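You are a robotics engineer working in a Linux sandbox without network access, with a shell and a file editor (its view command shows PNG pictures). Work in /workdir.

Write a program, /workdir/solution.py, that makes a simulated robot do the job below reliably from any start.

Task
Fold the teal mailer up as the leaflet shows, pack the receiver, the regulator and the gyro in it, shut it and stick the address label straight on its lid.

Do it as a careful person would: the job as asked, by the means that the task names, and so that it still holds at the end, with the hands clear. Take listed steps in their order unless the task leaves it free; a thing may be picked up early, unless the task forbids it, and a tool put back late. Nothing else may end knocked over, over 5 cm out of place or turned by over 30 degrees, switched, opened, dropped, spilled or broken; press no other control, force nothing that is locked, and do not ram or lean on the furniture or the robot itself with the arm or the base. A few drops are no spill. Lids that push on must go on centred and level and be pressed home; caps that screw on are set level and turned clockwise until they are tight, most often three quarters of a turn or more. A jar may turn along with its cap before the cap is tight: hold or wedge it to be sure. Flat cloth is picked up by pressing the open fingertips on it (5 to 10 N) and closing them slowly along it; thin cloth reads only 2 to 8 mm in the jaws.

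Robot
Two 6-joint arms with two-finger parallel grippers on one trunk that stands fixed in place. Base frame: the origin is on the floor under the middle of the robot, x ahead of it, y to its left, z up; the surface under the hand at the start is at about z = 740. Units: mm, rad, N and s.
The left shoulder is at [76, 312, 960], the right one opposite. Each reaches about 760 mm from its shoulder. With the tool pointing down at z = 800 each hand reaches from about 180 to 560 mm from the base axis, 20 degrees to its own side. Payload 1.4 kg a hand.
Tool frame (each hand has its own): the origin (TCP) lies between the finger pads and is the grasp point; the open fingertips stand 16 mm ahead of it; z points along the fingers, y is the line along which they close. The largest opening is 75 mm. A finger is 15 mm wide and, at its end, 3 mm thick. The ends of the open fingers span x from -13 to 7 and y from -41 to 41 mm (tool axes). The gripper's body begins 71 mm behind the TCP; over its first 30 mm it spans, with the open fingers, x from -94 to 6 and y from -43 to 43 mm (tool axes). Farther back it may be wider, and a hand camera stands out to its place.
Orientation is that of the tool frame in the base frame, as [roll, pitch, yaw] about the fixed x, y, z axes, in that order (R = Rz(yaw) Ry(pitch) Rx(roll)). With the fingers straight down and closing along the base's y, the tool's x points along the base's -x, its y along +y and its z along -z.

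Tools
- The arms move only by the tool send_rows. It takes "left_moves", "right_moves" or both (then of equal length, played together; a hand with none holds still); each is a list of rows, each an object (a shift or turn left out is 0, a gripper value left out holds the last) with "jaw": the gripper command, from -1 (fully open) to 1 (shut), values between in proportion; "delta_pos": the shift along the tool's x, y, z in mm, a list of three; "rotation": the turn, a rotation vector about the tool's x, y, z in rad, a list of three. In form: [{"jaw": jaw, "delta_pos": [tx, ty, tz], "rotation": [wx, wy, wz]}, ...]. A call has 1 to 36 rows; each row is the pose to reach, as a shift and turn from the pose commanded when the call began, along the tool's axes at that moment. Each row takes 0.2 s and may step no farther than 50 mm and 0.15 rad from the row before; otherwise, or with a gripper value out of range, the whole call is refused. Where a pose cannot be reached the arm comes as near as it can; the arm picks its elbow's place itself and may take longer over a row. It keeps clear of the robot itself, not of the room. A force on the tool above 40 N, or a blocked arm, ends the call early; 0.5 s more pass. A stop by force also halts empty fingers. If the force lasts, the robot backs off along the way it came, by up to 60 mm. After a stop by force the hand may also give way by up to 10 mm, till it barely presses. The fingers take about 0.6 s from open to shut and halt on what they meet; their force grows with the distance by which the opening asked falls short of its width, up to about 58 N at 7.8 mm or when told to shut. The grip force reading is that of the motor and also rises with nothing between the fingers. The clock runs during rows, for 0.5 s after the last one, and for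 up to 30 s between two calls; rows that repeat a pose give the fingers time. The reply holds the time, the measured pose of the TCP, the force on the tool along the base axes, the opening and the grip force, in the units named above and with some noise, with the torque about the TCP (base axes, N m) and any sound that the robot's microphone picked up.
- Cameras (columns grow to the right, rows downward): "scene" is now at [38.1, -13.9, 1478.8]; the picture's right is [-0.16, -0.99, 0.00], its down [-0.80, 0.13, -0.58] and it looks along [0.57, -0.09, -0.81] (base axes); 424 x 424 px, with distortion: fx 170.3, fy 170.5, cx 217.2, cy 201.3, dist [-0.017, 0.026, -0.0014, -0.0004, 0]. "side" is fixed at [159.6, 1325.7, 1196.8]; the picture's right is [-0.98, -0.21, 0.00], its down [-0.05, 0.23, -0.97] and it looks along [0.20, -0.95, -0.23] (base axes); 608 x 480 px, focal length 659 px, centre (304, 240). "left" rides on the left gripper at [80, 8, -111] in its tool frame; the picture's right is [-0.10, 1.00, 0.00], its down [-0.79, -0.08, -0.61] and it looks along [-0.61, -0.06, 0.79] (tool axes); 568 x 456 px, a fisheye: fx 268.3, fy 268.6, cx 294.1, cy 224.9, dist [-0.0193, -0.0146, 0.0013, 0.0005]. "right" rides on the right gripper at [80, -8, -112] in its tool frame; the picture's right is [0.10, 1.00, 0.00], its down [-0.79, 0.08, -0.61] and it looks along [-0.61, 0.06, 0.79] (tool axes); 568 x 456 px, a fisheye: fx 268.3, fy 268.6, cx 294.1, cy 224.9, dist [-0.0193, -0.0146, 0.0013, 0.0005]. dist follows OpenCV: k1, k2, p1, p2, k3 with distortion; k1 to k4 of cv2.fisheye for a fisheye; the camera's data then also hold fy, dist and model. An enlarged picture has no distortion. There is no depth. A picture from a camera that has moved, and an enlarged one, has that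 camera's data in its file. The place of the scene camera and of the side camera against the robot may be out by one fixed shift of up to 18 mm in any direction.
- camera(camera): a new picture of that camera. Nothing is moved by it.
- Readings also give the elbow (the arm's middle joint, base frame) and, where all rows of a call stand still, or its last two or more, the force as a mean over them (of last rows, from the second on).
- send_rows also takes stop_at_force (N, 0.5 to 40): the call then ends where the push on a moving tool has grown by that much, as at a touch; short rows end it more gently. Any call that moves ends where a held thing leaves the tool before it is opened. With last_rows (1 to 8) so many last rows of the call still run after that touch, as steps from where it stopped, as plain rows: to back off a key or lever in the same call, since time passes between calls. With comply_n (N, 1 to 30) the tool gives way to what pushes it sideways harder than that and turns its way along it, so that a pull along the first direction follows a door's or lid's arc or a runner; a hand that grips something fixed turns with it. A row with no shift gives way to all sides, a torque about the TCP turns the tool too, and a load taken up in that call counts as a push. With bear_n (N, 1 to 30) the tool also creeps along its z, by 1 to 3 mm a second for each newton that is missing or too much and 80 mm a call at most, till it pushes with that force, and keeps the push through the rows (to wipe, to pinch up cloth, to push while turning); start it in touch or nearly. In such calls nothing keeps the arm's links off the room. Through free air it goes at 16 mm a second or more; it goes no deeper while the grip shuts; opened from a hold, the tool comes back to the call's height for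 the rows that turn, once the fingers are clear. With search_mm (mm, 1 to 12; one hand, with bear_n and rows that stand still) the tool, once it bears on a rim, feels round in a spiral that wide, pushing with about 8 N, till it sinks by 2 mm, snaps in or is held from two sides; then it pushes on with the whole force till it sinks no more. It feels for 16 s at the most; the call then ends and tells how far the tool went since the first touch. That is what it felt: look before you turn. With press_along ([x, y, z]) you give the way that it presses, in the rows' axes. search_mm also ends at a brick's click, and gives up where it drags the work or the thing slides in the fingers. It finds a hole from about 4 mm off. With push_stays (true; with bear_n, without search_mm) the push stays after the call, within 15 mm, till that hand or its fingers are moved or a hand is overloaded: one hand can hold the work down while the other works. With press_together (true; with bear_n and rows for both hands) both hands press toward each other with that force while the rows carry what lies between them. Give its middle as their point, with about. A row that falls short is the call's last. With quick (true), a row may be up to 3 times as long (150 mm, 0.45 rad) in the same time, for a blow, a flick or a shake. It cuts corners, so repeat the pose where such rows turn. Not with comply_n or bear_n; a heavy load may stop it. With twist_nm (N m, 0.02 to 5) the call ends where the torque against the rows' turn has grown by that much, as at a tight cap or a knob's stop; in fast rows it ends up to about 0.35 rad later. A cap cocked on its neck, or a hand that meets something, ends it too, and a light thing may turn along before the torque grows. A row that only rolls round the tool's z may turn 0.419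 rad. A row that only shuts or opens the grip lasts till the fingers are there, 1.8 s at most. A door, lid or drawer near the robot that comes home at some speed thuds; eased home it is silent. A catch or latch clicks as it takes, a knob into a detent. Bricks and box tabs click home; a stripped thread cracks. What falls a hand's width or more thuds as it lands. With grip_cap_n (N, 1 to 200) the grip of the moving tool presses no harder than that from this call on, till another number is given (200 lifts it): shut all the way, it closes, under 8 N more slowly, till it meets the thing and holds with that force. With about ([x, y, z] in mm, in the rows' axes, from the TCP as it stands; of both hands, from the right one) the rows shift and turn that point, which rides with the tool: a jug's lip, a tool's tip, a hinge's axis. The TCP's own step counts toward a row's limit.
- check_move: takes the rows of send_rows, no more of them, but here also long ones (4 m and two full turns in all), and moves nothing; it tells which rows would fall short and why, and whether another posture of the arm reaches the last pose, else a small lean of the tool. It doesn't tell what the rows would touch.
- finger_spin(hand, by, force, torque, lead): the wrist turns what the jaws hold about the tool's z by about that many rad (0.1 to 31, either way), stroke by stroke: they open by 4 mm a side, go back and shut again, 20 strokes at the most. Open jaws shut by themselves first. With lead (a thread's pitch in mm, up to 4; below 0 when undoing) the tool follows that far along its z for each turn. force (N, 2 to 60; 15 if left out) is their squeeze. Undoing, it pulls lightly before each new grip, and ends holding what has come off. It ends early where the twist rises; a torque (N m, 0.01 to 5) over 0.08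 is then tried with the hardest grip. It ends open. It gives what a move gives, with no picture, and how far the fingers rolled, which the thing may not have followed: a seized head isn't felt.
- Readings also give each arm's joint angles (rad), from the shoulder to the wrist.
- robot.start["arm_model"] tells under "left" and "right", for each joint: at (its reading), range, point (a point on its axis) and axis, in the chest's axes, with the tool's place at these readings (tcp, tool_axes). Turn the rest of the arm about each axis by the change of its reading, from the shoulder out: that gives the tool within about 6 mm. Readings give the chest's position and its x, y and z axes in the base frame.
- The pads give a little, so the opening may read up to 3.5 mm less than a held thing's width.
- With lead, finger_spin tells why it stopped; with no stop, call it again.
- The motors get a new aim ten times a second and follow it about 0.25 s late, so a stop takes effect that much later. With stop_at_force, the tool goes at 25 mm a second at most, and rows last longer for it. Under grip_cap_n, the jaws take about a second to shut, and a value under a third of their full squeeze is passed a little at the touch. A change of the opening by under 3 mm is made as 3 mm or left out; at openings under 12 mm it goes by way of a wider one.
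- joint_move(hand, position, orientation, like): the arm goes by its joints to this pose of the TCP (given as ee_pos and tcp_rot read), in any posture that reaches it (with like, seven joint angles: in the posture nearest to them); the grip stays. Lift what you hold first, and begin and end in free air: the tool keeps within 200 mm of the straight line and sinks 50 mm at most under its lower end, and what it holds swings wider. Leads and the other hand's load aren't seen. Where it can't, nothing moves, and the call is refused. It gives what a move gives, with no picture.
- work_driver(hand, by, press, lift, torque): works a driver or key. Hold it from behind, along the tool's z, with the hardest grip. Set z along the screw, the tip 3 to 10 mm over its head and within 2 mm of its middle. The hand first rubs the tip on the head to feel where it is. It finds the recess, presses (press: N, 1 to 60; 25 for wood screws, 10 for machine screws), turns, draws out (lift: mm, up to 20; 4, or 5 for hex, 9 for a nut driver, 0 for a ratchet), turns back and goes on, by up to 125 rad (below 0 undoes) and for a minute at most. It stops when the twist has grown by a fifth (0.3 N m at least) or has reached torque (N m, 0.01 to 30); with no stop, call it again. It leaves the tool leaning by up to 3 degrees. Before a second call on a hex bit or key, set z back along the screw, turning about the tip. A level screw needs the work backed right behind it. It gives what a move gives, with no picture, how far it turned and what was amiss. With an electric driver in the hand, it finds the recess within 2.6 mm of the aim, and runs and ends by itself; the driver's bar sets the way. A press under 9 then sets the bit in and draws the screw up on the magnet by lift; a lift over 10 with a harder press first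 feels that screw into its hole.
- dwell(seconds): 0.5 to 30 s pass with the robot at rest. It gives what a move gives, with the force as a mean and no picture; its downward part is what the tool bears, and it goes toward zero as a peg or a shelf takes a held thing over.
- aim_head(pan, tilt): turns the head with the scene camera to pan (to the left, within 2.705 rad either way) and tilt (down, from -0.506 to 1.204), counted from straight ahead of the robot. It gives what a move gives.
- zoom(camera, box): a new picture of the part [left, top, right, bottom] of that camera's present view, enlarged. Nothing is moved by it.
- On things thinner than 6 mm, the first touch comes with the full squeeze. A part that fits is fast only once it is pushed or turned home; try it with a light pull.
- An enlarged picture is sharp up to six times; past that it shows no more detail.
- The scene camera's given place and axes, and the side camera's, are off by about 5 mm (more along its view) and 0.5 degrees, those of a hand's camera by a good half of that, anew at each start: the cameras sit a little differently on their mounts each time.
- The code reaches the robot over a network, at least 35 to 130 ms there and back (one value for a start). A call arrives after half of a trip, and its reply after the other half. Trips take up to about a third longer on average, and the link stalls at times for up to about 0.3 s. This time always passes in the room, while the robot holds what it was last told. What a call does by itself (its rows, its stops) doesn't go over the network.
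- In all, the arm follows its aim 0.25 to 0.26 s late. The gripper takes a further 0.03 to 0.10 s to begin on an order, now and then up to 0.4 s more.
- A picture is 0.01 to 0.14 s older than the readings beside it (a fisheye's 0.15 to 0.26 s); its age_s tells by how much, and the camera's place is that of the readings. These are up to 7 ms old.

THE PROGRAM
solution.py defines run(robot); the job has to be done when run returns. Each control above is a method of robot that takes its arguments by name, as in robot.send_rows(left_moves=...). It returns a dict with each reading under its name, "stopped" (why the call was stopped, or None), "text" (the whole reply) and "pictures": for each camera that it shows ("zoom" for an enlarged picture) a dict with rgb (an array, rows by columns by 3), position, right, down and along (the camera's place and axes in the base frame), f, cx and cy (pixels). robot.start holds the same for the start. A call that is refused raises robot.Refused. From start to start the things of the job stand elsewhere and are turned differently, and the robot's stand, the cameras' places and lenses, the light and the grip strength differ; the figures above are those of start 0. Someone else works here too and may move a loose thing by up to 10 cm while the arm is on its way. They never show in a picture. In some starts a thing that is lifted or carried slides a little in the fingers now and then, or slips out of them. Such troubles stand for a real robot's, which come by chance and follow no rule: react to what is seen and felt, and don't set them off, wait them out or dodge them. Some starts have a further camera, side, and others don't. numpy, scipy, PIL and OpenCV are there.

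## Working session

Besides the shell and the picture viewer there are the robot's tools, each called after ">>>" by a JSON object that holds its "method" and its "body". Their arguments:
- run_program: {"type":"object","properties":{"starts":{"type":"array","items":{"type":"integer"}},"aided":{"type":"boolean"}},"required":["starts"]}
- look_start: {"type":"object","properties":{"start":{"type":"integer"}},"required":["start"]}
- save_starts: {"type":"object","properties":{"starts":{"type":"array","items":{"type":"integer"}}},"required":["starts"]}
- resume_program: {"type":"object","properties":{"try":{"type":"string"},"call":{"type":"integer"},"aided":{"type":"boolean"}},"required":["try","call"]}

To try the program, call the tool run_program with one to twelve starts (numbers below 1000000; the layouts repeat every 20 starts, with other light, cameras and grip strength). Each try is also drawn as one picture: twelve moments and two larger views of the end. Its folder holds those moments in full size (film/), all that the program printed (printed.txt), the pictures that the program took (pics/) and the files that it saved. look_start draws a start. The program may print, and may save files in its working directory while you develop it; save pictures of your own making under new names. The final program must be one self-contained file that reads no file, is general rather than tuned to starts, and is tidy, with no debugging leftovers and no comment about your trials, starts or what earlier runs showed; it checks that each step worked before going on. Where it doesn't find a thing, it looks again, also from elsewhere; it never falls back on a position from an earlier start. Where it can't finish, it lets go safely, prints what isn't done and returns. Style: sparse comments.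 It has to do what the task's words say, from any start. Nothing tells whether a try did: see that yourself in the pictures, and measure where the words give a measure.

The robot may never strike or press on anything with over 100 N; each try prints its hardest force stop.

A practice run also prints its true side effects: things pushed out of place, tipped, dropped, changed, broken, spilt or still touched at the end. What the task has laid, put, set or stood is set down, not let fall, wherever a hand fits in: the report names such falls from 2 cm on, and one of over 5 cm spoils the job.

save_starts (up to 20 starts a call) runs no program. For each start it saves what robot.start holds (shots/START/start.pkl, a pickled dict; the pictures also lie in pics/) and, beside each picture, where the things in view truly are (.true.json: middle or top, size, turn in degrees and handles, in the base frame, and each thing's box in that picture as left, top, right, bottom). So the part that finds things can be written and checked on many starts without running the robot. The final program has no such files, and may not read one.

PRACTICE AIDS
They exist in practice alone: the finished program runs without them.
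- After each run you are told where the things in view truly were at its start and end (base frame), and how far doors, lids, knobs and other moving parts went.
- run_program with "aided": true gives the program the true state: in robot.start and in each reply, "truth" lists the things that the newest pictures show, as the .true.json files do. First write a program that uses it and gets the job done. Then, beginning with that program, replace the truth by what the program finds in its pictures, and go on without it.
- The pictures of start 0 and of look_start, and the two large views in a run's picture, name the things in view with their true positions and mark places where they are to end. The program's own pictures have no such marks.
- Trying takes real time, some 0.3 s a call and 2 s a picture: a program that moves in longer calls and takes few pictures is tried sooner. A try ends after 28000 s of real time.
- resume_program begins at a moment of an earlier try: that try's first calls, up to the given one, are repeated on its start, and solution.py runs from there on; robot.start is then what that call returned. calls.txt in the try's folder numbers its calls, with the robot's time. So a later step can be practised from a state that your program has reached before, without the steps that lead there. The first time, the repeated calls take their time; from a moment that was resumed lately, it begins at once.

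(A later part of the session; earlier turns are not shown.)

```bash
cd /workdir; cat runs/073_start*/printed.txt | cut -c1-260 | tail -14; tail -22 runs/073_start*/calls.txt | cut -c1-150; grep -l " L=9[0-9]\| L=8[5-9]" runs/*/printed.txt runs/*/out.txt; python3 - <<'E'
import pickle,glob
for r in ('073','090'):
    L=pickle.load(open(glob.glob(f'/workdir/runs/{r}_start*/log.pkl')[0],'rb'))
    for name,k,rep in L[-12:]:
        t={x['name'][12:]:x['now'] for x in rep.get('truth',[]) if 'now' in x}
        print(r,name,rep.get('clock'),{n:t[n] for n in ('lid','tuck flap','front wall','back wall','left lid wing','right lid wing') if n in t},[l for l in rep['text'].split('\n') if 'heard' in l])
E
```

```text
[194] ((62, 108), array([ 0. ,  2.2, -3.4]))  r -10,-34,102 d 0,-1,-5 F 2,-4,8 w33 l -28,63,49 d -2,1,0 F 0,3,-1 box -2,1,1 1 T=104 B=91 L=59 Lw=98 F=91 Lt=92 Li=87 Lo=90 Rw=99 Lfe=90
[195] ((72, 107), array([ 0. ,  2.7, -3. ]))  r -9,-37,76 d -1,0,5 F 0,-2,4 w36 l -28,62,50 d -2,2,-1 F 0,2,0 box -4,2,1 5 T=103 B=91 L=76 F=90 Lw=98 Lt=92 Li=88 Lo=90 Rw=99 Lfe=90
MARK 195
[196] rolled  r -7,-54,78 d -3,5,10 F 0,0,1 w36 box -2,-7,2 3 T=100 B=91 L=78 F=90 Lw=98 Lt=92 Li=88 Lo=90 Rw=99 Rt=82
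[197] opened  r -6,-60,73 d -4,3,10 F 1,-1,2 w50 box 0,-9,1 3 T=96 B=91 F=90 L=83 Lw=98 Lt=92 Li=88 Lo=90 Rw=99 Rt=82
[198] down  r -7,-63,61 d -3,-2,6 F 0,1,8 w60 box 0,-8,1 3 F=89 T=88 B=91 L=92 Lw=98 Lt=92 Li=88 Lo=90 Rfe=90 Rw=99
[199] 8  r -6,-64,60 d -4,-1,7 F 1,0,10 w60 box 0,-8,1 3 F=89 T=88 B=91 L=92 Lw=98 Lt=92 Li=88 Lo=90 Rfe=90 Rw=99
[200] 12  r -5,-65,58 d -5,-1,8 F 1,-1,13 w60 box 0,-8,1 3 F=89 T=88 B=91 L=92 Lw=98 Lt=92 Li=88 Lo=90 Rfe=90 Rw=99
[202] free  r -3,-58,128 d 3,-2,2 F 1,-2,-1 w60 box -1,-8,1 3 L=92 F=89 T=88 Lt=92 Rt=82 Lo=90 Lw=98 Rw=99 Li=88 Rfe=90
[204] look  r 200,-36,159 d 0,-4,1 F 0,0,-1 w60 box -1,-8,1 3 Lt=92 Lo=90 Lw=98 Li=88 B=91 Lfe=90 Rt=82 L=92 Rfe=90 Ro=90
MARK 204
[206] look  r 199,-35,160 d 1,-5,0 F 0,0,1 w60 box -1,-8,1 3 Lt=92 Lo=90 Lw=98 Li=88 B=91 Lfe=90 Rt=82 L=92 Rfe=90 Ro=90
MARK 206
MARK 206
185 463.6 s send_rows
186 467.2 s send_rows
187 468.6 s send_rows
188 468.6 s zoom
189 468.7 s zoom
190 474.1 s send_rows
191 475.2 s send_rows
192 477.9 s send_rows
193 481.4 s send_rows
194 483.1 s send_rows
195 484.7 s send_rows
196 486.2 s send_rows
197 487.4 s send_rows
198 488.7 s send_rows
199 489.7 s send_rows
200 490.6 s send_rows
201 494.2 s dwell
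202 498.1 s send_rows
203 499.8 s send_rows
204 499.9 s zoom
205 510.4 s dwell
206 510.5 s zoom
runs/073_start18/printed.txt
runs/074_start18/printed.txt
runs/075_start18/printed.txt
runs/086_start4/printed.txt
runs/083_start0/out.txt
runs/083_start4/out.txt
runs/090_start4/out.txt
073 send_rows 484.7 {'lid': 76.3, 'tuck flap': 102.7, 'front wall': 90.2, 'back wall': 91.2, 'left lid wing': 97.6, 'right lid wing': 98.7} []
073 send_rows 486.2 {'lid': 77.8, 'tuck flap': 99.7, 'front wall': 89.8, 'back wall': 91.2, 'left lid wing': 97.5, 'right lid wing': 98.7} []
073 send_rows 487.4 {'lid': 83.2, 'tuck flap': 95.9, 'front wall': 89.7, 'back wall': 91.2, 'left lid wing': 97.5, 'right lid wing': 98.7} []
073 send_rows 488.7 {'lid': 91.5, 'tuck flap': 88.1, 'front wall': 89.4, 'back wall': 91.0, 'left lid wing': 97.5, 'right lid wing': 98.7} []
073 send_rows 489.7 {'lid': 91.5, 'tuck flap': 88.1, 'front wall': 89.4, 'back wall': 91.0, 'left lid wing': 97.5, 'right lid wing': 98.7} []
073 send_rows 490.6 {'lid': 91.5, 'tuck flap': 88.1, 'front wall': 89.4, 'back wall': 90.9, 'left lid wing': 97.5, 'right lid wing': 98.7} []
073 dwell 494.2 {'lid': 91.5, 'tuck flap': 88.1, 'front wall': 89.4, 'back wall': 90.9, 'left lid wing': 97.5, 'right lid wing': 98.7} []
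073 send_rows 498.1 {'lid': 91.5, 'tuck flap': 88.1, 'front wall': 89.4, 'left lid wing': 97.5, 'right lid wing': 98.7} []
073 send_rows 499.8 {'lid': 91.5, 'back wall': 90.9, 'left lid wing': 97.5} []
073 zoom None {'lid': 91.5, 'back wall': 90.9, 'left lid wing': 97.5} []
073 dwell 510.4 {'lid': 91.5, 'back wall': 90.9, 'left lid wing': 97.5} []
073 zoom None {'lid': 91.5, 'back wall': 90.9, 'left lid wing': 97.5} []
090 send_rows 662.0 {'lid': 15.0, 'tuck flap': 96.7, 'front wall': 89.4, 'back wall': 91.2, 'left lid wing': 98.3, 'right lid wing': 97.3} []
090 send_rows 664.6 {'lid': 45.0, 'tuck flap': 96.6, 'front wall': 89.4, 'back wall': 91.2, 'left lid wing': 98.3, 'right lid wing': 97.3} []
090 send_rows 666.4 {'lid': 51.0, 'tuck flap': 112.4, 'front wall': 89.4, 'left lid wing': 98.3, 'right lid wing': 97.2} []
090 send_rows 668.3 {'lid': 63.3, 'tuck flap': 114.7, 'front wall': 89.4, 'left lid wing': 98.3, 'right lid wing': 97.2} []
090 send_rows 669.8 {'lid': 70.7, 'tuck flap': 115.5, 'front wall': 89.4, 'left lid wing': 98.3, 'right lid wing': 97.2} []
090 send_rows 671.4 {'lid': 78.5, 'tuck flap': 99.2, 'front wall': 89.4, 'left lid wing': 98.2, 'right lid wing': 97.1} []
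090 send_rows 672.6 {'lid': 91.4, 'tuck flap': 96.0, 'front wall': 89.3, 'left lid wing': 98.2, 'right lid wing': 97.1} []
090 send_rows 673.7 {'lid': 91.5, 'tuck flap': 96.0, 'front wall': 89.4, 'left lid wing': 98.2, 'right lid wing': 97.1} []
090 dwell 676.3 {'lid': 91.5, 'tuck flap': 96.1, 'front wall': 89.4, 'left lid wing': 98.2, 'right lid wing': 97.1} []
090 send_rows 679.1 {'lid': 67.6, 'tuck flap': 104.1, 'front wall': 89.4, 'left lid wing': 98.2, 'right lid wing': 97.1} []
090 send_rows 682.3 {'lid': 67.6, 'left lid wing': 98.2, 'right lid wing': 97.1} []
090 zoom None {'lid': 67.6, 'left lid wing': 98.2, 'right lid wing': 97.1} []
```

```bash
cd /workdir; for r in "83 0" "83 4" "83 15"; do set -- $r; echo == $r; ./o $1 $2 | grep -A9 "rolled.* L=" | cut -c1-150 | tail -9; done; echo; ./p 86 | tail -12; ./p 74 | tail -5;  ./p 75 | tail -4
```

```text
== 83 0
[275] opened  r -8,-66,78 d -2,8,5 F 1,-1,0 w50 box 1,-56,1 -0 L=84 T=52
[276] down  r -8,-67,72 d -2,2,-6 F 3,1,10 w60 box 1,-59,1 -0 L=87 T=41
[277] 8  r -7,-68,72 d -3,2,-5 F 4,0,13 w59 box 1,-59,1 -0 L=87 T=39
[278] 12  r -7,-68,71 d -3,2,-4 F 2,0,16 w59 box 1,-59,1 -0 L=87 T=37
[280] free  r -4,-64,133 d 4,4,-3 F 1,-1,-1 w60 box 0,-59,1 -0 T=45 L=54
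  locate False [-42.   -2.9] -0.6 {'lid': 91} 94 0.39
  locate True [4.4 1. ] -0.5 {'lid': 95} 256 1.0
[284] located  r 222,12,174 d 5,1,-4 F 0,2,0 box -3,-7,1 0
clock 647.4
== 83 4
[278] opened  r -5,-69,75 d -5,11,8 F -1,1,2 w50 box 6,-85,1 -2 L=84 T=51
[279] down  r -5,-71,72 d -5,5,-5 F 3,1,15 w60 box 6,-87,1 -2 L=87 T=43
[280] 8  r -5,-71,71 d -5,6,-4 F 3,3,14 w60 box 6,-87,1 -2 L=87 T=43
[281] 12  r -4,-72,70 d -6,6,-4 F 3,2,18 w59 box 5,-87,1 -2 L=87 T=42
[283] free  r -1,-67,129 d 1,7,1 F -2,1,-2 w60 box 4,-89,1 -2 L=54 T=46
  locate False [-51.8  -4.6] -1.8 {'lid': 91} 58 0.24
  locate True [8.7 0.9] 0.8 {'lid': 93} 212 0.99
[287] located  r 221,53,171 d 3,7,-1 F 0,2,0 box 1,2,1 0
clock 643.0
== 83 15
[281] opened  r -11,-67,78 d 1,9,5 F 0,0,1 w50 box -11,-140,1 -16 L=28 T=55
[282] down  r -10,-66,67 d 0,1,-1 F 1,2,5 w60 box -13,-148,1 -16 L=28
[283] 8  r -2,-72,54 d -8,7,13 F 1,0,3 w60 box -15,-155,1 -13 L=26
[284] 12  r 3,-73,49 d -13,8,18 F -1,3,5 w60 box -15,-155,1 -13 L=26
[286] free  r -8,-64,133 d 8,4,-3 F 0,-1,-1 w60 box -18,-159,1 -10 L=25 T=55
  locate False [0. 0.] 0.0 {'lid': 91} 0 0.0
  locate True [-6.9 -0.4] 5.4 {'lid': 94} 41 0.22
[290] located  r 224,-38,173 d 6,-1,-3 F 0,2,1 box -18,-159,1 -10
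clock 664.1

[282] (50, 114)  l 3,-23,115 d -3,-1,-1 F 0,2,2 w34 r -20,52,45 d 0,13,4 F 0,1,0 box -2,-15,1 -0 L=62 B=91 T=50 F=89
[283] (62, 114)  l 1,-29,95 d -1,-2,2 F 1,1,3 w34 r -20,47,46 d 0,17,3 F -1,-3,1 box -2,-15,1 -0 L=77 B=91 T=50 F=89
[284] (72, 112)  l 0,-32,84 d 0,-3,-4 F -1,0,3 w34 r -19,47,46 d -1,18,3 F 1,-1,1 box -2,-15,1 -0 L=85 B=91 T=49 F=90
[285] rolled  l -1,-64,79 d 1,15,8 F 1,-1,2 w37 box -1,-44,1 -3 L=85 T=48 B=91 F=90
[286] opened  l 0,-70,76 d 0,13,7 F 1,-1,1 w50 box -1,-48,1 -3 L=84 T=46 F=90 B=91
[287] down  l 0,-72,71 d 0,7,-5 F 4,1,13 w60 box -1,-48,1 -3 L=87 F=90 T=32 B=91
[288] 8  l 1,-72,71 d -1,7,-4 F 3,3,15 w60 box -1,-48,2 -3 L=87 F=90 T=32 B=91
[289] 12  l 1,-73,70 d -1,8,-3 F 2,2,16 w60 box -1,-48,2 -3 L=87 F=91 T=31 B=91
[291] free  l -6,-66,134 d 6,6,-4 F 0,-1,-1 w60 box 1,-48,1 -3 T=40 L=54 F=91 B=91
  locate False [-49.4  -1.5] -3.1 {'lid': 103} 219 0.97
[293] located  r 228,22,172 d -1,-1,-2 F 0,2,1 box 0,1,1 -0 T=40
MARK 293
(0, -20, 30) [{'name': 'address label', 'centre': [344.0, -373.0, 836.0], 'size': [85.0, 70.0, 0.0], 'yaw': -70.0, 'tilt': 23, 'foot_top_z': [815.0, 858.0]}, {'name': 'la
[223] (0, -35, 60)  r 17,-53,61 d -2,-3,-1 F 0,1,-2 box -362,165,-74 -17 B=91 L=92 T=88 F=89
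(0, -35, 60) [{'name': 'address label', 'centre': [327.0, -384.0, 852.0], 'size': [85.0, 70.0, 0.0], 'yaw': -64.0, 'tilt': 44, 'foot_top_z': [817.0, 887.0]}, {'name': 'la
over [{'name': 'address label', 'centre': [375.0, 17.0, 868.0], 'size': [85.0, 70.0, 0.0], 'yaw': -67.0, 'tilt': 42, 'foot_top_z': [834.0, 902.0]}]
MARK 227
   label [ 6.1  2.7 66. ] -3.0 1 [804.0, 807.0]
[249] [ 10. -20.  20.]  r 46,-65,104 d 1,-1,-4 F 0,1,-1 w12 l -11,21,66 d -1,1,-1 F 0,0,11 box 1,0,1 0 L=91 B=91 T=88 F=89 Rt=82
   label [ 6.1  2.7 65. ] -3.0 1 [804.0, 807.0]
MARK 250
```

```bash
cd /workdir; wc -l dev/core.py dev/box.py dev/sight.py dev/poses.py dev/eyes.py dev/devlib.py dev/steps.py; grep -n "def " dev/steps.py; cat dev/x1.py; cat mk
```

```text
  304 dev/core.py
   51 dev/box.py
  121 dev/sight.py
   66 dev/poses.py
  183 dev/eyes.py
   38 dev/devlib.py
  670 dev/steps.py
 1433 total
2:    def press(self, s, p, R, jaw, force, via=(), work=None):
8:    def off(self, s, height):
12:    def pry(self, s, panel, edge, R, width, push, lift, top):
32:    def choose_start(self):
50:    def glide(self, s, O, M, work, hold, **extra):
59:    def drag(self, O, M, spot):
61:        def both(*way, **extra):
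73:    def pinch_wing(self, s):
84:    def grip(self, back, front=0, across=0, along=0, wing=None):
91:    def lift_lid(self, s):
100:    def first_folds(self, s, O):
111:    def break_front(self, s):
128:    def crease_front(self, rest):
131:        def push(a, force=0, gap=0):
148:    def on_lid(self, a, force=0, y=238, clear=0, drag=0):
155:    def crease_back(self, rest):
174:    def hold_front(self, s, via=(), work=None):
183:    def stand_back(self, s):
191:    def fold_ear(self, s, wall):
195:        def push(e, force=0):
206:    def raise_side(self, s):
217:    def roll_side(self, s):
218:        def bend(a, r, force, width=66):
239:    def seat(self, s):
260:    def shift(self, s, y):
267:    def let_go(self, s):
271:    def close_side(self, s):
281:    def fold_tuck(self, s):
283:        def grip(t, lid=-3, F=FREE, out=0):
297:    def twist_wing(self, s):
299:        def grip(w, out=0, jaw=None):
313:    def flatten_tuck(self, s):
315:        def bear(t, load=1, lift=0):
331:    def squeeze_wing(self, s):
344:    def hold_side(self, s):
358:    def straddle(self, l, t, d, r, width=None, force=1, tilt=None):
370:    def shut_lid(self, s):
393:    def spot(self, cam, colour, shape, centre, reach, turns=range(0, 180, 10), rise=1):
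402:    def seek(self, colour, shape, z, near, **extra):
417:    def pick(self, name, p, P):
423:        def toll(flip, pitch, roll):
448:    def put(self, name, s, pitch):
464:    def packed(self, p):
467:    def pack(self, name, near):
485:    def find_label(self):
491:    def label_grasp(self, p, L):
493:        def toll(s, heading, slope):
507:    def label_way(self, heading, slope):
512:    def lay(self, heading):
519:        def pose(slope, free, up=0):
525:    def take_label(self):
547:    def stick_label(self, s, heading):
570:    def stage(self, k):
def todo(b):
    import sys
    sys.stdout=open('out.txt','w',buffering=1)
    b.stage(6); b.mark(); b.stage(7)
#!/bin/bash
# mk exp.py [run call [start]]
cd /workdir; { cat dev/core.py dev/box.py dev/sight.py dev/poses.py dev/eyes.py; if [ -n "$2" ]; then echo "STATE = '$(base64 -w0 runs/$(printf %03d $2)_start${4:-*}/state$3.pkl)'"; else echo "STATE = None"; fi; cat dev/devlib.py dev/steps.py $1; } > solution.py; python3 -m py_compile solution.py
```

```bash
cd /workdir; cat dev/steps.py | sed -n 1,392p
```

```text
class Job(Base):
    def press(self, s, p, R, jaw, force, via=(), work=None):
        """Brings the holding hand down on a point and has it press there."""
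        p = V(*p) - corner(R, -UP)
        self.go(s, work, [at(F=FREE), *via, at(p + UP * 28, R, jaw), at(p + UP * 11)])
        self.go(s, hold=[at(p - UP), at(F=-force * UP)], speed=16)

    def off(self, s, height):
        """The holding hand's place, lifted to this height."""
        return at(self.tip(s, 1) * V(1, 1, 0) + UP * height)

    def pry(self, s, panel, edge, R, width, push, lift, top):
        """Stands one finger pad against a flap's edge, pushes toward its crease and rises till it stays up."""
        out = V(*PANELS[panel][2], 0)
        lead = -width / 2 * R[:, 1] * np.sign(R[:, 1] @ out) + UP * 5 * abs(R[2, 0])
        start = V(*edge) + lead + 9 * out
        self.go(s, [at(start + UP * 36, R, jaw_for(width)), at(start + UP * 11)])
        self.settle(self.hands(s)[0])
        self.go(s, [at(start - UP), at(F=-2 * UP), at(V(*edge) + lead - UP, F=-1.5 * out - 2 * UP)], speed=13)
        brace = lambda f: at(F=0.5 * f * out - 18 * UP)
        ramp = np.linspace(2, push[0], 5)
        way = [at(F=-f * out - 3 * UP) for f in ramp]
        for a, f in np.linspace((0, push[0]), (top, push[1]), 8)[1:]:
            along, across = out * cosd(a) + UP * sind(a), UP * cosd(a) - out * sind(a)
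            way.append(at(folded(panel, edge, {panel: a}) + lead, F=lift * min(a / 14, 1) * across - f * along))
        self.go(s, way, [brace(f) for f in ramp], speed=30)
        self.st(s, 'pried')  #D
        back = folded(panel, edge, {panel: top / 2}) + lead
        self.go(s, [at(back, F=FREE), at(back + 10 * out + 25 * UP)], brace(0), speed=80)
        self.st(s, 'free')  #D

    def choose_start(self):
        """The side to begin on, and the place nearest to the blank's own where both hands work on it with ease."""
        O, M, taken, best = self.O, self.M, cKDTree(np.vstack([self.taken, UP])), (np.inf,)
        outline = np.vstack([P[0, ::5] for P in CARDS.values()])
        work, hold = [at((110, 183, 48), PRY), self.grip(70)], [at((-68, 165, 30), PIN), at((-70, 0, 0), HOLD)]
        moves = product(range(-120, 31, 30), range(-90, 91, 30), range(-36, 37, 12), (1, -1))
        for toll, dx, dy, spin, s in sorted((np.hypot(x, y) / 20 + abs(a) / 6 + 4 * any((x, y, a)), x, y, a, s) for x, y, a, s in moves):
            if toll > best[0]:
                break
            self.O, self.M = O + V(dx, dy, 0), rz(np.radians(spin)) @ M
            room = taken.query(self.O + outline @ self.M.T)[0].min() if toll else 99
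            beside = taken.query(self.O + self.M @ V(175 * s, 183, 0))[0]
            lack = V(12 - room, 40 - beside, self.edge + 60 - self.O[0], *(25 - V(*self.ease(s, work, hold))))
            best = min(best, (toll + (np.maximum(lack, 0) ** 2).sum() / 15, s, self.O.tolist(), spin))
        self.O, self.M = O, M
        print('start', best)  #D
        return best[1], V(*best[2]), rz(np.radians(best[3])) @ M

    def glide(self, s, O, M, work, hold, **extra):
        """Takes the mailer's frame to a new place, with both hands riding along."""
        O0, M0, spin, ways = self.O, self.M, turn_of(self.M.T @ M), {h: [] for h in self.hands(s)}
        for t in np.linspace(0, 1, 5)[1:]:
            self.O, self.M = O0 + (O - O0) * t, M0 @ turn(spin * t)
            for way, pose in zip(ways.values(), (work, hold)):
                way.append(self.world(s, pose))
        self.move(ways, **extra)

    def drag(self, O, M, spot):
        """Both hands press on the mailer and slide it."""
        def both(*way, **extra):
            self.go(1, list(way), [mirrored(w) for w in way], **extra)
        p = V(*spot) - corner(DRAG, -UP)
        hover = at(p + UP * 60, DRAG, SHUT)
        self.fly(1, hover, mirrored(hover))
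        both(at(p + UP * 11))
        both(at(p - UP), at(F=-4 * UP), speed=16)
        pulls = [at(p - UP, DRAG, F=1.8 * self.M.T @ unit(O + M @ (p * V(s, 1, 0)) - self.O - self.M @ (p * V(s, 1, 0))) - 4 * UP) for s in (1, -1)]
        self.glide(1, O, M, pulls[0], at(*mirrored(pulls[0])[:3], pulls[1][3]), speed=50)
        self.st(1, 'dragged', True)  #D
        both(at(F=-2 * UP), at(F=FREE), hover, speed=100)

    def pinch_wing(self, s):
        self.fly(s, at((115, 140, 70), PRY, jaw_for(60)), at((-80, 125, 70), PIN, OPEN))
        self.press(s, (-68, 165, CARD), PIN, OPEN, 18)
        self.pry(s, 'wing+', (135.4, 183, 0), PRY, 60, (12, 12), 4, 52)
        L = self.grip(0)[1]
        low = V(124, 184, 3) + 30 * L[:, 1] * np.sign(L[2, 1])
        self.go(s, [at(low + V(30, 0, 35), L), at(low + V(30, 0, 0))], speed=100)
        self.go(s, [at(low), self.grip(0), at(jaw=SHUT)], speed=50, grip_cap_n=20)
        self.st(s, 'pinch')  #D
        need(self.pinches(s), 'pinch missed')

    def grip(self, back, front=0, across=0, along=0, wing=None):
        """The pose of the hand that pinches the wing, with the base tipped up about the front crease."""
        B, c, a = rx(np.radians(front)), V(0, -FRONT, 0), back + front
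        Q, t = fold({'back': back, 'wing+': np.interp(a, (80, 110), (55, 30)) if wing is None else wing})['wing+']
        R = B @ Q @ rz(np.radians(min(a * 0.75 - 15, 54))) @ ori((-1, 0, 0), (0, -1, 0))
        return at(c + B @ (Q @ V(121, 184, CARD / 2) + t - c) + 10 * R[:, 2], R, F=rx(np.radians(a)) @ V(0, along, across))

    def lift_lid(self, s):
        self.press(s, (-70, 0, CARD), HOLD, SHUT, 16, [self.off(s, 28)])
        self.go(s, [self.grip(a, 0, 3) for a in np.linspace(0, 70, 7)[1:]], speed=80)
        self.wait(2)
        self.st(s, 'top')  #D
        self.go(s, [self.grip(a) for a in (60, 50, 40)], speed=90)
        self.go(s, hold=[at(F=FREE), self.off(s, 30)])
        self.st(s, 'rest')  #D

    def first_folds(self, s, O):
        """Breaks the long creases, and on the way carries the blank by its wing to where it is folded."""
        self.pinch_wing(s)
        self.lift_lid(s)
        self.glide(s, O, SQUARE, self.grip(40), at((-130, -40, 70), HOLD), speed=70)
        self.st(s, 'carried')  #D
        self.angles = {'back': 40, 'wing' + TAG[s]: 55}
        self.locate('back')
        self.st(s, 'located')  #D
        self.break_front(s)

    def break_front(self, s):
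        self.press(s, (40, -76, CARD), lean(0.45, 0.46, 180), SHUT, 17, work=self.grip(40))
        self.go(s, [self.grip(a, 0, 3, -np.interp(a, (40, 70), (1, 4))) for a in np.linspace(40, 98, 7)[1:]], speed=80)
        self.wait(3)
        self.st(s, 'upright')  #D
        self.go(s, [self.grip(a) for a in (84, 70, 56)] + [self.grip(54, f, 0.5, 2.5) for f in range(10, 61, 10)], speed=80)
        self.st(s, 'top')  #D
        self.go(s, [self.grip(54, 60, 0.5, 2.5, wing) for wing in (10, -10, -28)], speed=80)
        self.wait(2)
        self.st(s, 'untwisted')  #D
        self.go(s, [self.grip(55, 56, 0.5, 1.5, -12), self.grip(58, 46, 0.7, wing=0), self.grip(56, 35, wing=0), at(jaw=OPEN), at()], speed=80)
        self.go(s, [at(self.tip(s) - 55 * self.grip(56, 35, wing=0)[1][:, 2]), at(jaw=SHUT)], grip_cap_n=200)
        self.go(s, hold=[at(F=FREE), at((40, -74, 20))], speed=15)
        self.go(s, hold=[at((30, -75, 60)), at((-170, -40, 150))])
        self.fly(s, at((170, -40, 150), ori((-1, 0.35, -1), (1, -1, 0))))
        self.st(s, 'free')  #D

    def crease_front(self, rest):
        R = lean(-0.9, 0.08, -4)

        def push(a, force=0, gap=0):
            edge = folded('front', (34, -119.3, 0), {'front': a})
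            face = folded('front', (34, -np.interp(a, (90, 135), (96, 104)), 0), {'front': a})
            tip = edge - UP * min(20, edge[2] - 8) if a < 85 else face
            way = V(-0.1, sind(max(a, 90)), min(cosd(a), 0.2 * cosd(a)))
            return at(tip + V(0, 37.5 - gap, 4), R, OPEN, force * way)
        start = push(rest, 0, 11)[0]
        self.press(1, (-55, 30, CARD), lean(0.55, 0, 180), jaw_for(30), 20, work=[at(start + UP * 60, R, OPEN), at(start + UP * 25)])
        self.go(1, at(start), speed=40)
        angles = np.linspace(rest, 138, 11)
        force = np.interp(angles, (rest, 50, 80, 95, 120, 138), (1, 3, 4.2, 5.5, 6.5, 9))
        self.go(1, [push(*af) for af in zip(angles, force)], [at(F=(0, -0.3 * f, -20)) for f in force], speed=40)
        self.wait(3)
        self.st(1, 'over')  #D
        self.go(1, [push(120, 4), push(100, 1), push(84), push(68), at(push(68)[0] + V(30, 0, 60))], at(F=(0, 0, -20)), speed=90)
        self.st(1, 'free')  #D

    def on_lid(self, a, force=0, y=238, clear=0, drag=0):
        """The shut fingers behind the back wall or the lid, with the wall at this angle."""
        R = ori(blend(a, (40, 90, 122), [(-1, 0.65, -0.6), (-1, 0.25, -0.7), (-0.8, -0.1, -1)]), (0, -1, np.interp(a, (40, 75), (-0.9, 0))))
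        panel = 'tuck' if y > TUCK else 'lid' if y > LID else 'back'
        p, R, jaw, F = behind(panel, (np.interp(y, (106, 238), (36, 58)), y), {'back': a}, R, force)
        return at(p + V(clear, 0, 0), R, jaw, F - drag * force * V(0, cosd(a), sind(a)))

    def crease_back(self, rest):
        push = self.on_lid
        self.press(1, (-203, 0, CARD), lean(0.55, 0, 180), OPEN, 18, [self.off(1, 28), at((-203, 0, 40))], work=[at((150, -20, 160)), push(75, clear=50)])
        self.go(1, [push(rest + 10, clear=42), push(rest - 9, clear=42), push(rest - 9)], speed=120)
        self.go(1, [push(a, np.interp(a, (rest, rest * 1.8), (0, 2.6))) for a in np.linspace(rest, 134, 10)], speed=110)
        self.st(1, 'tuck')  #D
        self.go(1, [push(133, 170 / (y - FRONT), y, drag=0.5) for y in (215, 185, 160, 140)], speed=70)
        self.st(1, 'wall')  #D
        for force in (7, 9.5, 11.5, 13.5):
            self.go(1, push(147, force, 140, drag=0.15), speed=25)
            _, y, z = self.felt(1)
            self.st(1, (force, round(np.degrees(np.arctan2(z - CARD / 2, y - FRONT)))))  #D
            if np.degrees(np.arctan2(z - CARD / 2, y - FRONT)) > 146:
                break
        self.wait(3)
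        self.st(1, 'over')  #D
        self.go(1, [push(138, 2, 140), push(122, 0, 175)] + [push(a) for a in (116, 104, 92, 79)] + [push(79, clear=90)], speed=140)
        self.st(1, 'free')  #D

    def hold_front(self, s, via=(), work=None):
        """The holding hand pinches the front wall, keeps it upright and bears on it."""
        p, R = PINCH
        self.go(s, work, [*via, at(p + V(0, -8, 55), R, OPEN)])
        self.go(s, hold=at(p + V(0, -8, 0)), speed=90)
        self.go(s, hold=[at(p, jaw=jaw_for(20)), at(jaw=SHUT), at(), at(), at(F=-15 * UP)], speed=15)
        self.st(s, 'holds', True)  #D
        need(self.pinches(s, 1), 'front wall missed')

    def stand_back(self, s):
        push = self.on_lid
        self.go(s, [at((190, 40, 170)), push(60, clear=90), push(60)])
        self.go(s, [push(75, 0.5), push(92, 1.5)], speed=110)
        self.st(s, 'stood')  #D
        self.go(s, [push(78), push(78, clear=90), at((200, 0, 170))])
        self.st(s, 'free')  #D

    def fold_ear(self, s, wall):
        keys = {'back': [(-1.15, -0.17, -86), (-1.25, -0.2, -82), (-1.7, -0.2, -87), (-2, 0.4, -100), (-1.7, 1.1, -120), (-1.25, 1.35, -146)],
                'front': [(-0.6, 0.3, 16), (-0.65, 0.4, 16), (-0.9, 0.45, 11), (-1, 0.35, 9), (-1, 0.25, 9), (-1, 0.1, 10)]}[wall]

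        def push(e, force=0):
            R = lean(*blend(e, range(0, 151, 30), keys))
            return behind(wall + ' ear+', blend(e, (30, 100), [(132, 80), (127, 85)]) * (1, 1 if wall == 'back' else -1), {wall: np.interp(e, (80, 150), (87, 77 if wall == 'back' else 87)), wall + ' ear+': e}, R, force)
        start = push(-42)
        self.go(s, [at(start[0] + (V(50, 0, 55) if wall == 'back' else V(10, 0, 70)), start[1], SHUT), start])
        self.go(s, [push(e, np.interp(e, (0, 150), (1.5, 2.6))) for e in range(-26, 157, 13)], speed=70)
        self.wait(4)
        self.st(s, wall)  #D
        self.go(s, [push(e) for e in (130, 105, 80, 65)] + [at(push(65)[0] + V(45, -10, 55))], speed=100)
        self.st(s, 'free')  #D

    def raise_side(self, s):
        """Lifts the whole side flap, sparing its two outer creases, and pushes it upright."""
        R = lean(-0.45, 0.55, -90)
        edge = lambda x, z, F=FREE: at((x + 2, -4, z + 2), R, SHUT, F)
        self.pry(s, 'outer+', (222, 0, 0), lean(-0.14, 0.25, -90), 40, (6, 0.8), 1.5, 55)
        self.go(s, [edge(250, 85), edge(245, 14)])
        self.st(s, 'outside')  #D
        self.go(s, [edge(205, 14)] + [edge(SIDE + r * cosd(a), r * sind(a), 1.6 * V(-sind(a), 0, cosd(a)))
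                                      for a, r in zip((15, 30, 45, 60, 74, 86, 97), (110, 108, 104, 100, 96, 92, 90))], speed=70)
        self.st(s, 'raised')  #D

    def roll_side(self, s):
        def bend(a, r, force, width=66):
            R = lean(np.interp(a, (45, 120), (-0.45, -0.05)), 0.58, -90)
            top = min(max(a - 13, 0.55 * a), 95)
            Q, t = fold({'outer+': 90, 'top+': top, 'inner+': a - top})['inner+']
            tip = Q @ V(INNER + r, -12, 0) + t - corner(R, Q[:, 2]) * V(0, 1, 1) - 1.5 * Q[:, 2] * V(1, 0, 0)
            force = force * blend(a, (20, 45, 90, 135), [(-1, 0, -0.25), (-0.8, 0, -0.6), (-0.2, 0, -1), (0.2, 0, -1)])
            return at(tip + R[:, 1] * np.sign(R[0, 1]) * width / 2, R, jaw_for(width), force)
        self.go(s, bend(5, 22, 1.5), speed=80)
        self.st(s, 'open')  #D
        way = [bend(*w) for w in ((18, 22, 4.5), (32, 22, 7), (48, 22, 6), (66, 22, 5.5), (84, 23, 5.5), (102, 26, 6), (118, 29, 7), (135, 34, 5), (148, 40, 3.8))]
        for k in range(0, 9, 3):  #D
            self.go(s, way[k:k+3], [at(F=(-0.6 * w[3][0], 0, -15)) for w in way[k:k+3]], speed=26)
            self.st(s, 'rolling')  #D
        self.st(s, 'rolled')  #D
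        need(self.felt(s)[2] < 35, 'not rolled')
        for attempt in range(2):
            if self.seat(s):
                return
            self.go(s, [at((90, -35, 90), lean(-0.05, 0.58, -90), jaw_for(50))])
        need(False, 'not seated')

    def seat(self, s):
        """Squeezes the rolled wall shut, drags its tabs into the slots and presses them home."""
        self.go(s, at((90, -10, 20), lean(-0.05, 0.58, -90), F=FREE), at(F=-15 * UP), speed=40)
        self.go(s, at(jaw=jaw_for(35)))
        for squeeze in range(5):
            self.go(s, [at(jaw=jaw_for(24))] * 2 + [at(jaw=SHUT)] * 3)
            self.st(s, 'shut')  #D
            if self.width(self.hands(s)[0]) < 12.5:
                break
        if self.clicks < 2:
            self.go(s, at(jaw=SHUT), grip_cap_n=9)
            self.go(s, [at(F=-14 * UP), at((90, -10, 13))] + [at()] * 3, speed=12)
            self.st(s, 'slid')  #D
        self.go(s, [at(F=FREE), at(jaw=jaw_for(35)), at(), at(), at((90, -28, 90))], grip_cap_n=200)
        self.go(s, [at((86, -15, 90), lean(-0.1, 0.45, -60), SHUT), at((86, -8, 78))])
        self.st(s, 'let go')  #D
        self.go(s, [at((86, -6, 66)), at(F=-22 * UP), at()], speed=15)
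        self.st(s, 'pressed')  #D
        self.go(s, [at(F=FREE), at((92, -20, 95))])
        return self.clicks >= 2

    def shift(self, s, y):
        """The holding hand slides the mailer along the table and sets it square."""
        self.go(s, hold=at(F=FREE))
        self.O, self.M = V(self.depth, y, TABLE), SQUARE
        self.go(s, hold=[at(*PINCH), at(), at(F=-15 * UP)], speed=70)
        self.st(s, 'shifted', True)  #D

    def let_go(self, s):
        self.go(s, hold=[at(F=FREE), at(jaw=jaw_for(30)), at(), at(self.tip(s, 1) + V(-20, 0, 60))], speed=100)
        self.go(s, hold=mirrored(at(*ASIDE, SHUT)))

    def close_side(self, s):
        self.fold_ear(s, 'back')
        if s < 0:
            self.stand_back(s)
        self.fold_ear(s, 'front')
        self.see(s, 'ears'); self.mark()  #D
        self.clicks = 0
        self.raise_side(s)
        self.roll_side(s)

    def fold_tuck(self, s):
        """Pinches the tuck flap from the side and rolls it forward."""
        def grip(t, lid=-3, F=FREE, out=0):
            Q, c = fold({'back': BACK, 'lid': lid, 'tuck': t})['tuck']
            R = Q @ rz(np.radians(26)) @ ori((-1, 0, 0), (0, -1, 0))
            return at(Q @ V(58, TUCK + 33, CARD / 2) + c - out * R[:, 2], R, F=F)
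        self.go(s, [at((180, 30, 200), lean(-1.15, 0.1, -10), OPEN), grip(0, out=60)])
        self.go(s, [grip(0), at(jaw=SHUT), at(), at()], speed=90, grip_cap_n=20)
        self.st(s, 'pinch')  #D
        need(self.pinches(s), 'pinch missed')
        self.go(s, [grip(t, -t / 5.5, (0, 0.4 + t / 130, -t / 60)) for t in np.linspace(0, 99, 9)[1:]])
        self.wait(2)
        self.st(s, 'over')  #D
        self.go(s, [grip(78, -9, (0, 0.5, 0)), grip(55), at(jaw=jaw_for(24)), at(), grip(55, out=60)], grip_cap_n=200)
        self.st(s, 'free')  #D

    def twist_wing(self, s):
        """Pinches a wing and twists it forward."""
        def grip(w, out=0, jaw=None):
            Q, c = fold({'back': BACK, 'wing+': w})['wing+']
            R = Q @ rz(np.radians(38)) @ ori((-1, 0, 0), (0, -1, 0))
            return at(Q @ V(114, 178, CARD / 2) + c - out * R[:, 2], R, jaw)
        self.go(s, [at((200, 20, 170), lean(-1.2, 0.2, -15)), grip(0, 60, OPEN)])
        self.go(s, [grip(0), at(jaw=SHUT), at(), at()], speed=90, grip_cap_n=20)
        self.st(s, 'pinch')  #D
        need(self.pinches(s), 'pinch missed')
        self.go(s, [grip(w) for w in np.linspace(0, 113, 8)[1:]])
        self.wait(2)
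        self.st(s, 'over')  #D
        self.go(s, [grip(w) for w in (95, 78, 60)] + [at(jaw=jaw_for(30)), at(), grip(60, 60)], grip_cap_n=200)
        self.st(s, 'free')  #D

    def flatten_tuck(self, s):
        """Lays the fingers' sloping edge across the tuck flap's end and bears it down against the lid."""
        def bear(t, load=1, lift=0):
            R = lean(*blend(t, (122, 146, 172), [(-0.9, 0, -122), (-0.7, 0.2, -112), (-0.4, 0.5, -96)]))
            edge = R @ V(-0.66, 0, -0.75)
            way = unit(V(0, edge[2], -edge[1]))
            end = folded('tuck', (np.interp(t, (90, 140), (20, 0)), 285, 0), {'back': 90, 'lid': np.interp(t, (90, 135, 170), (0, -10, -14)), 'tuck': t})
            return at(end - np.interp(t, (100, 150), (20, 10)) * edge - corner(R, way) - lift * way, R, SHUT, load * np.interp(t, (50, 95), (0, 4)) * way)
        self.go(s, [at(bear(50, lift=14)[0] + V(60, 0, 20), bear(50)[1], SHUT), bear(50, lift=14)])
        self.settle(self.hands(s)[0])
        for ts in ((50, 65, 80, 95, 110), (125,), (140,), (152,), (163,), (174,)):  #D
            self.go(s, [bear(t) for t in ts], speed=45)
            self.st(s, ts)  #D
        self.wait(3)
        self.st(s, 'over')  #D
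        self.go(s, [bear(150, 0.6), bear(125, 0.3), bear(100, 0), bear(90, 0, 18), at(bear(90, 0, 18)[0] + V(90, 0, 20))], speed=100)
        self.st(s, 'free')  #D

    def squeeze_wing(self, s):
        """Folds a wing flat against the lid, so that it stays square to it."""
        R = lean(-3, 0, 0)
        fork = lambda x, near, far, F=FREE: at((x, (near + far) / 2, 113), R, jaw_for(far - near), F)
        self.go(s, [at((150, 40, 150), R, jaw_for(56)), fork(118, 24, 80)])
        self.go(s, [fork(100, 24, 80), fork(85, 24, 78, (-2.5, 0, 0)), fork(72, 25, 68, (-3, 0, 0)), fork(58, 30, 64, (-1.5, 0, 0))], speed=35)
        self.st(s, 'swept')  #D
        self.go(s, [fork(53, 38, 61), at((51, 57, 113), jaw=SHUT), at(), at()], speed=35, grip_cap_n=8)
        self.wait(3)
        self.st(s, 'over')  #D
        self.go(s, [fork(53, 30, 66), fork(70, 15, 72), fork(110, 15, 75), at((170, 30, 150), lean(-1.5, 0.1, -10))], speed=80, grip_cap_n=200)
        self.st(s, 'free')  #D

    def hold_side(self, s):
        """The holding hand nudges a side wall, takes its top corner between the fingertips and bears on it."""
        R = rx(0.2) @ lean(1.1, 0, -90)
        self.fly(s, hold=at((-150, 5, 120), R, jaw_for(22)))
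        self.go(s, hold=at((-100, 5, 66)))
        self.settle(self.hands(s)[1])
        self.go(s, hold=[at((-85, 5, 66)), at((-85, 5, 64), jaw=jaw_for(10.5)), at(), at()], speed=20)
        self.st(s, 'beside', True)  #D
        self.go(s, hold=[at((-85, 5, 59)), at(F=(2, 0, -20))], speed=15)
        self.st(s, 'holds', True)  #D
        x, _, z = self.felt(s, 1)
        need(z > 50, 'side wall missed')
        self.O = self.O + self.M[:, 0] * s * (x + SIDE - 2)

    def straddle(self, l, t, d, r, width=None, force=1, tilt=None):
        """One fingertip on the lid and one on the tuck flap, d and r from the crease between them."""
        (P, a), (Q, b) = (fold({'back': 90, 'lid': l, 'tuck': t})[n] for n in ('lid', 'tuck'))
        far, near = P @ V(0, TUCK - d, 0) + a, Q @ V(0, TUCK + r, 0) + b
        chord = far - near
        B = rx(np.arctan2(chord[2], chord[1]) if tilt is None else np.radians(tilt))
        bend = 0 if width else 3.3 * (t - 90) / r
        push = (np.interp(l, (0, 17, 35), (0, 310, 245)) - bend * (r + 109 * cosd(t))) / (109 - d)
        width = width or np.linalg.norm(chord)
        R = B @ lean(-np.interp(l, (50, 70), (0.9, 0.65)), 0, 0)
        return at(far + B @ V(0, -width / 2, 4.3), R, jaw_for(width), force * (bend * Q[:, 2] + push * P[:, 2]))

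    def shut_lid(self, s):
        straddle = self.straddle
        rest = self.angles['lid']
        wide = lambda l, force=1: straddle(l, 90, 22, 0, 75, force, np.interp(l, (0, 20, 50), (-10, -2, 24)))
        start = wide(rest - 5, 0)
        self.fly(s, at(start[0] + V(60, 10, 60), start[1], OPEN))
        self.go(s, [at(start[0] + V(25, 6, 35)), start])
        self.settle(self.hands(s)[0])
        self.st(s, 'astride', True)  #D
        for way in ([wide(rest, 0), wide(17)], [wide(33), wide(50)], [straddle(50, 94, 22, 50), straddle(48, 103, 23, 43), straddle(46, 115, 28, 39)],
                    [straddle(60, 115, 28, 38)], [straddle(71, 113, 28, 33)]):
            self.go(s, way, speed=35)
            self.st(s, '', True)  #D
        self.go(s, straddle(75, 100, 28, 0, 58, 1.3, 18), speed=35)
        self.st(s, 'opened')  #D
        self.go(s, straddle(90, 100, 26, 0, 62, 1.5, 8), speed=35)
        self.st(s, 'down')  #D
        self.go(s, at(F=-10 * UP))
        self.wait(2)
        self.st(s, 'pressed', True)  #D
        self.go(s, [at(F=FREE), at((20, -60, 120))], [at(F=FREE), at((-130, 0, 110))], speed=60)
        self.st(s, 'free')  #D
```

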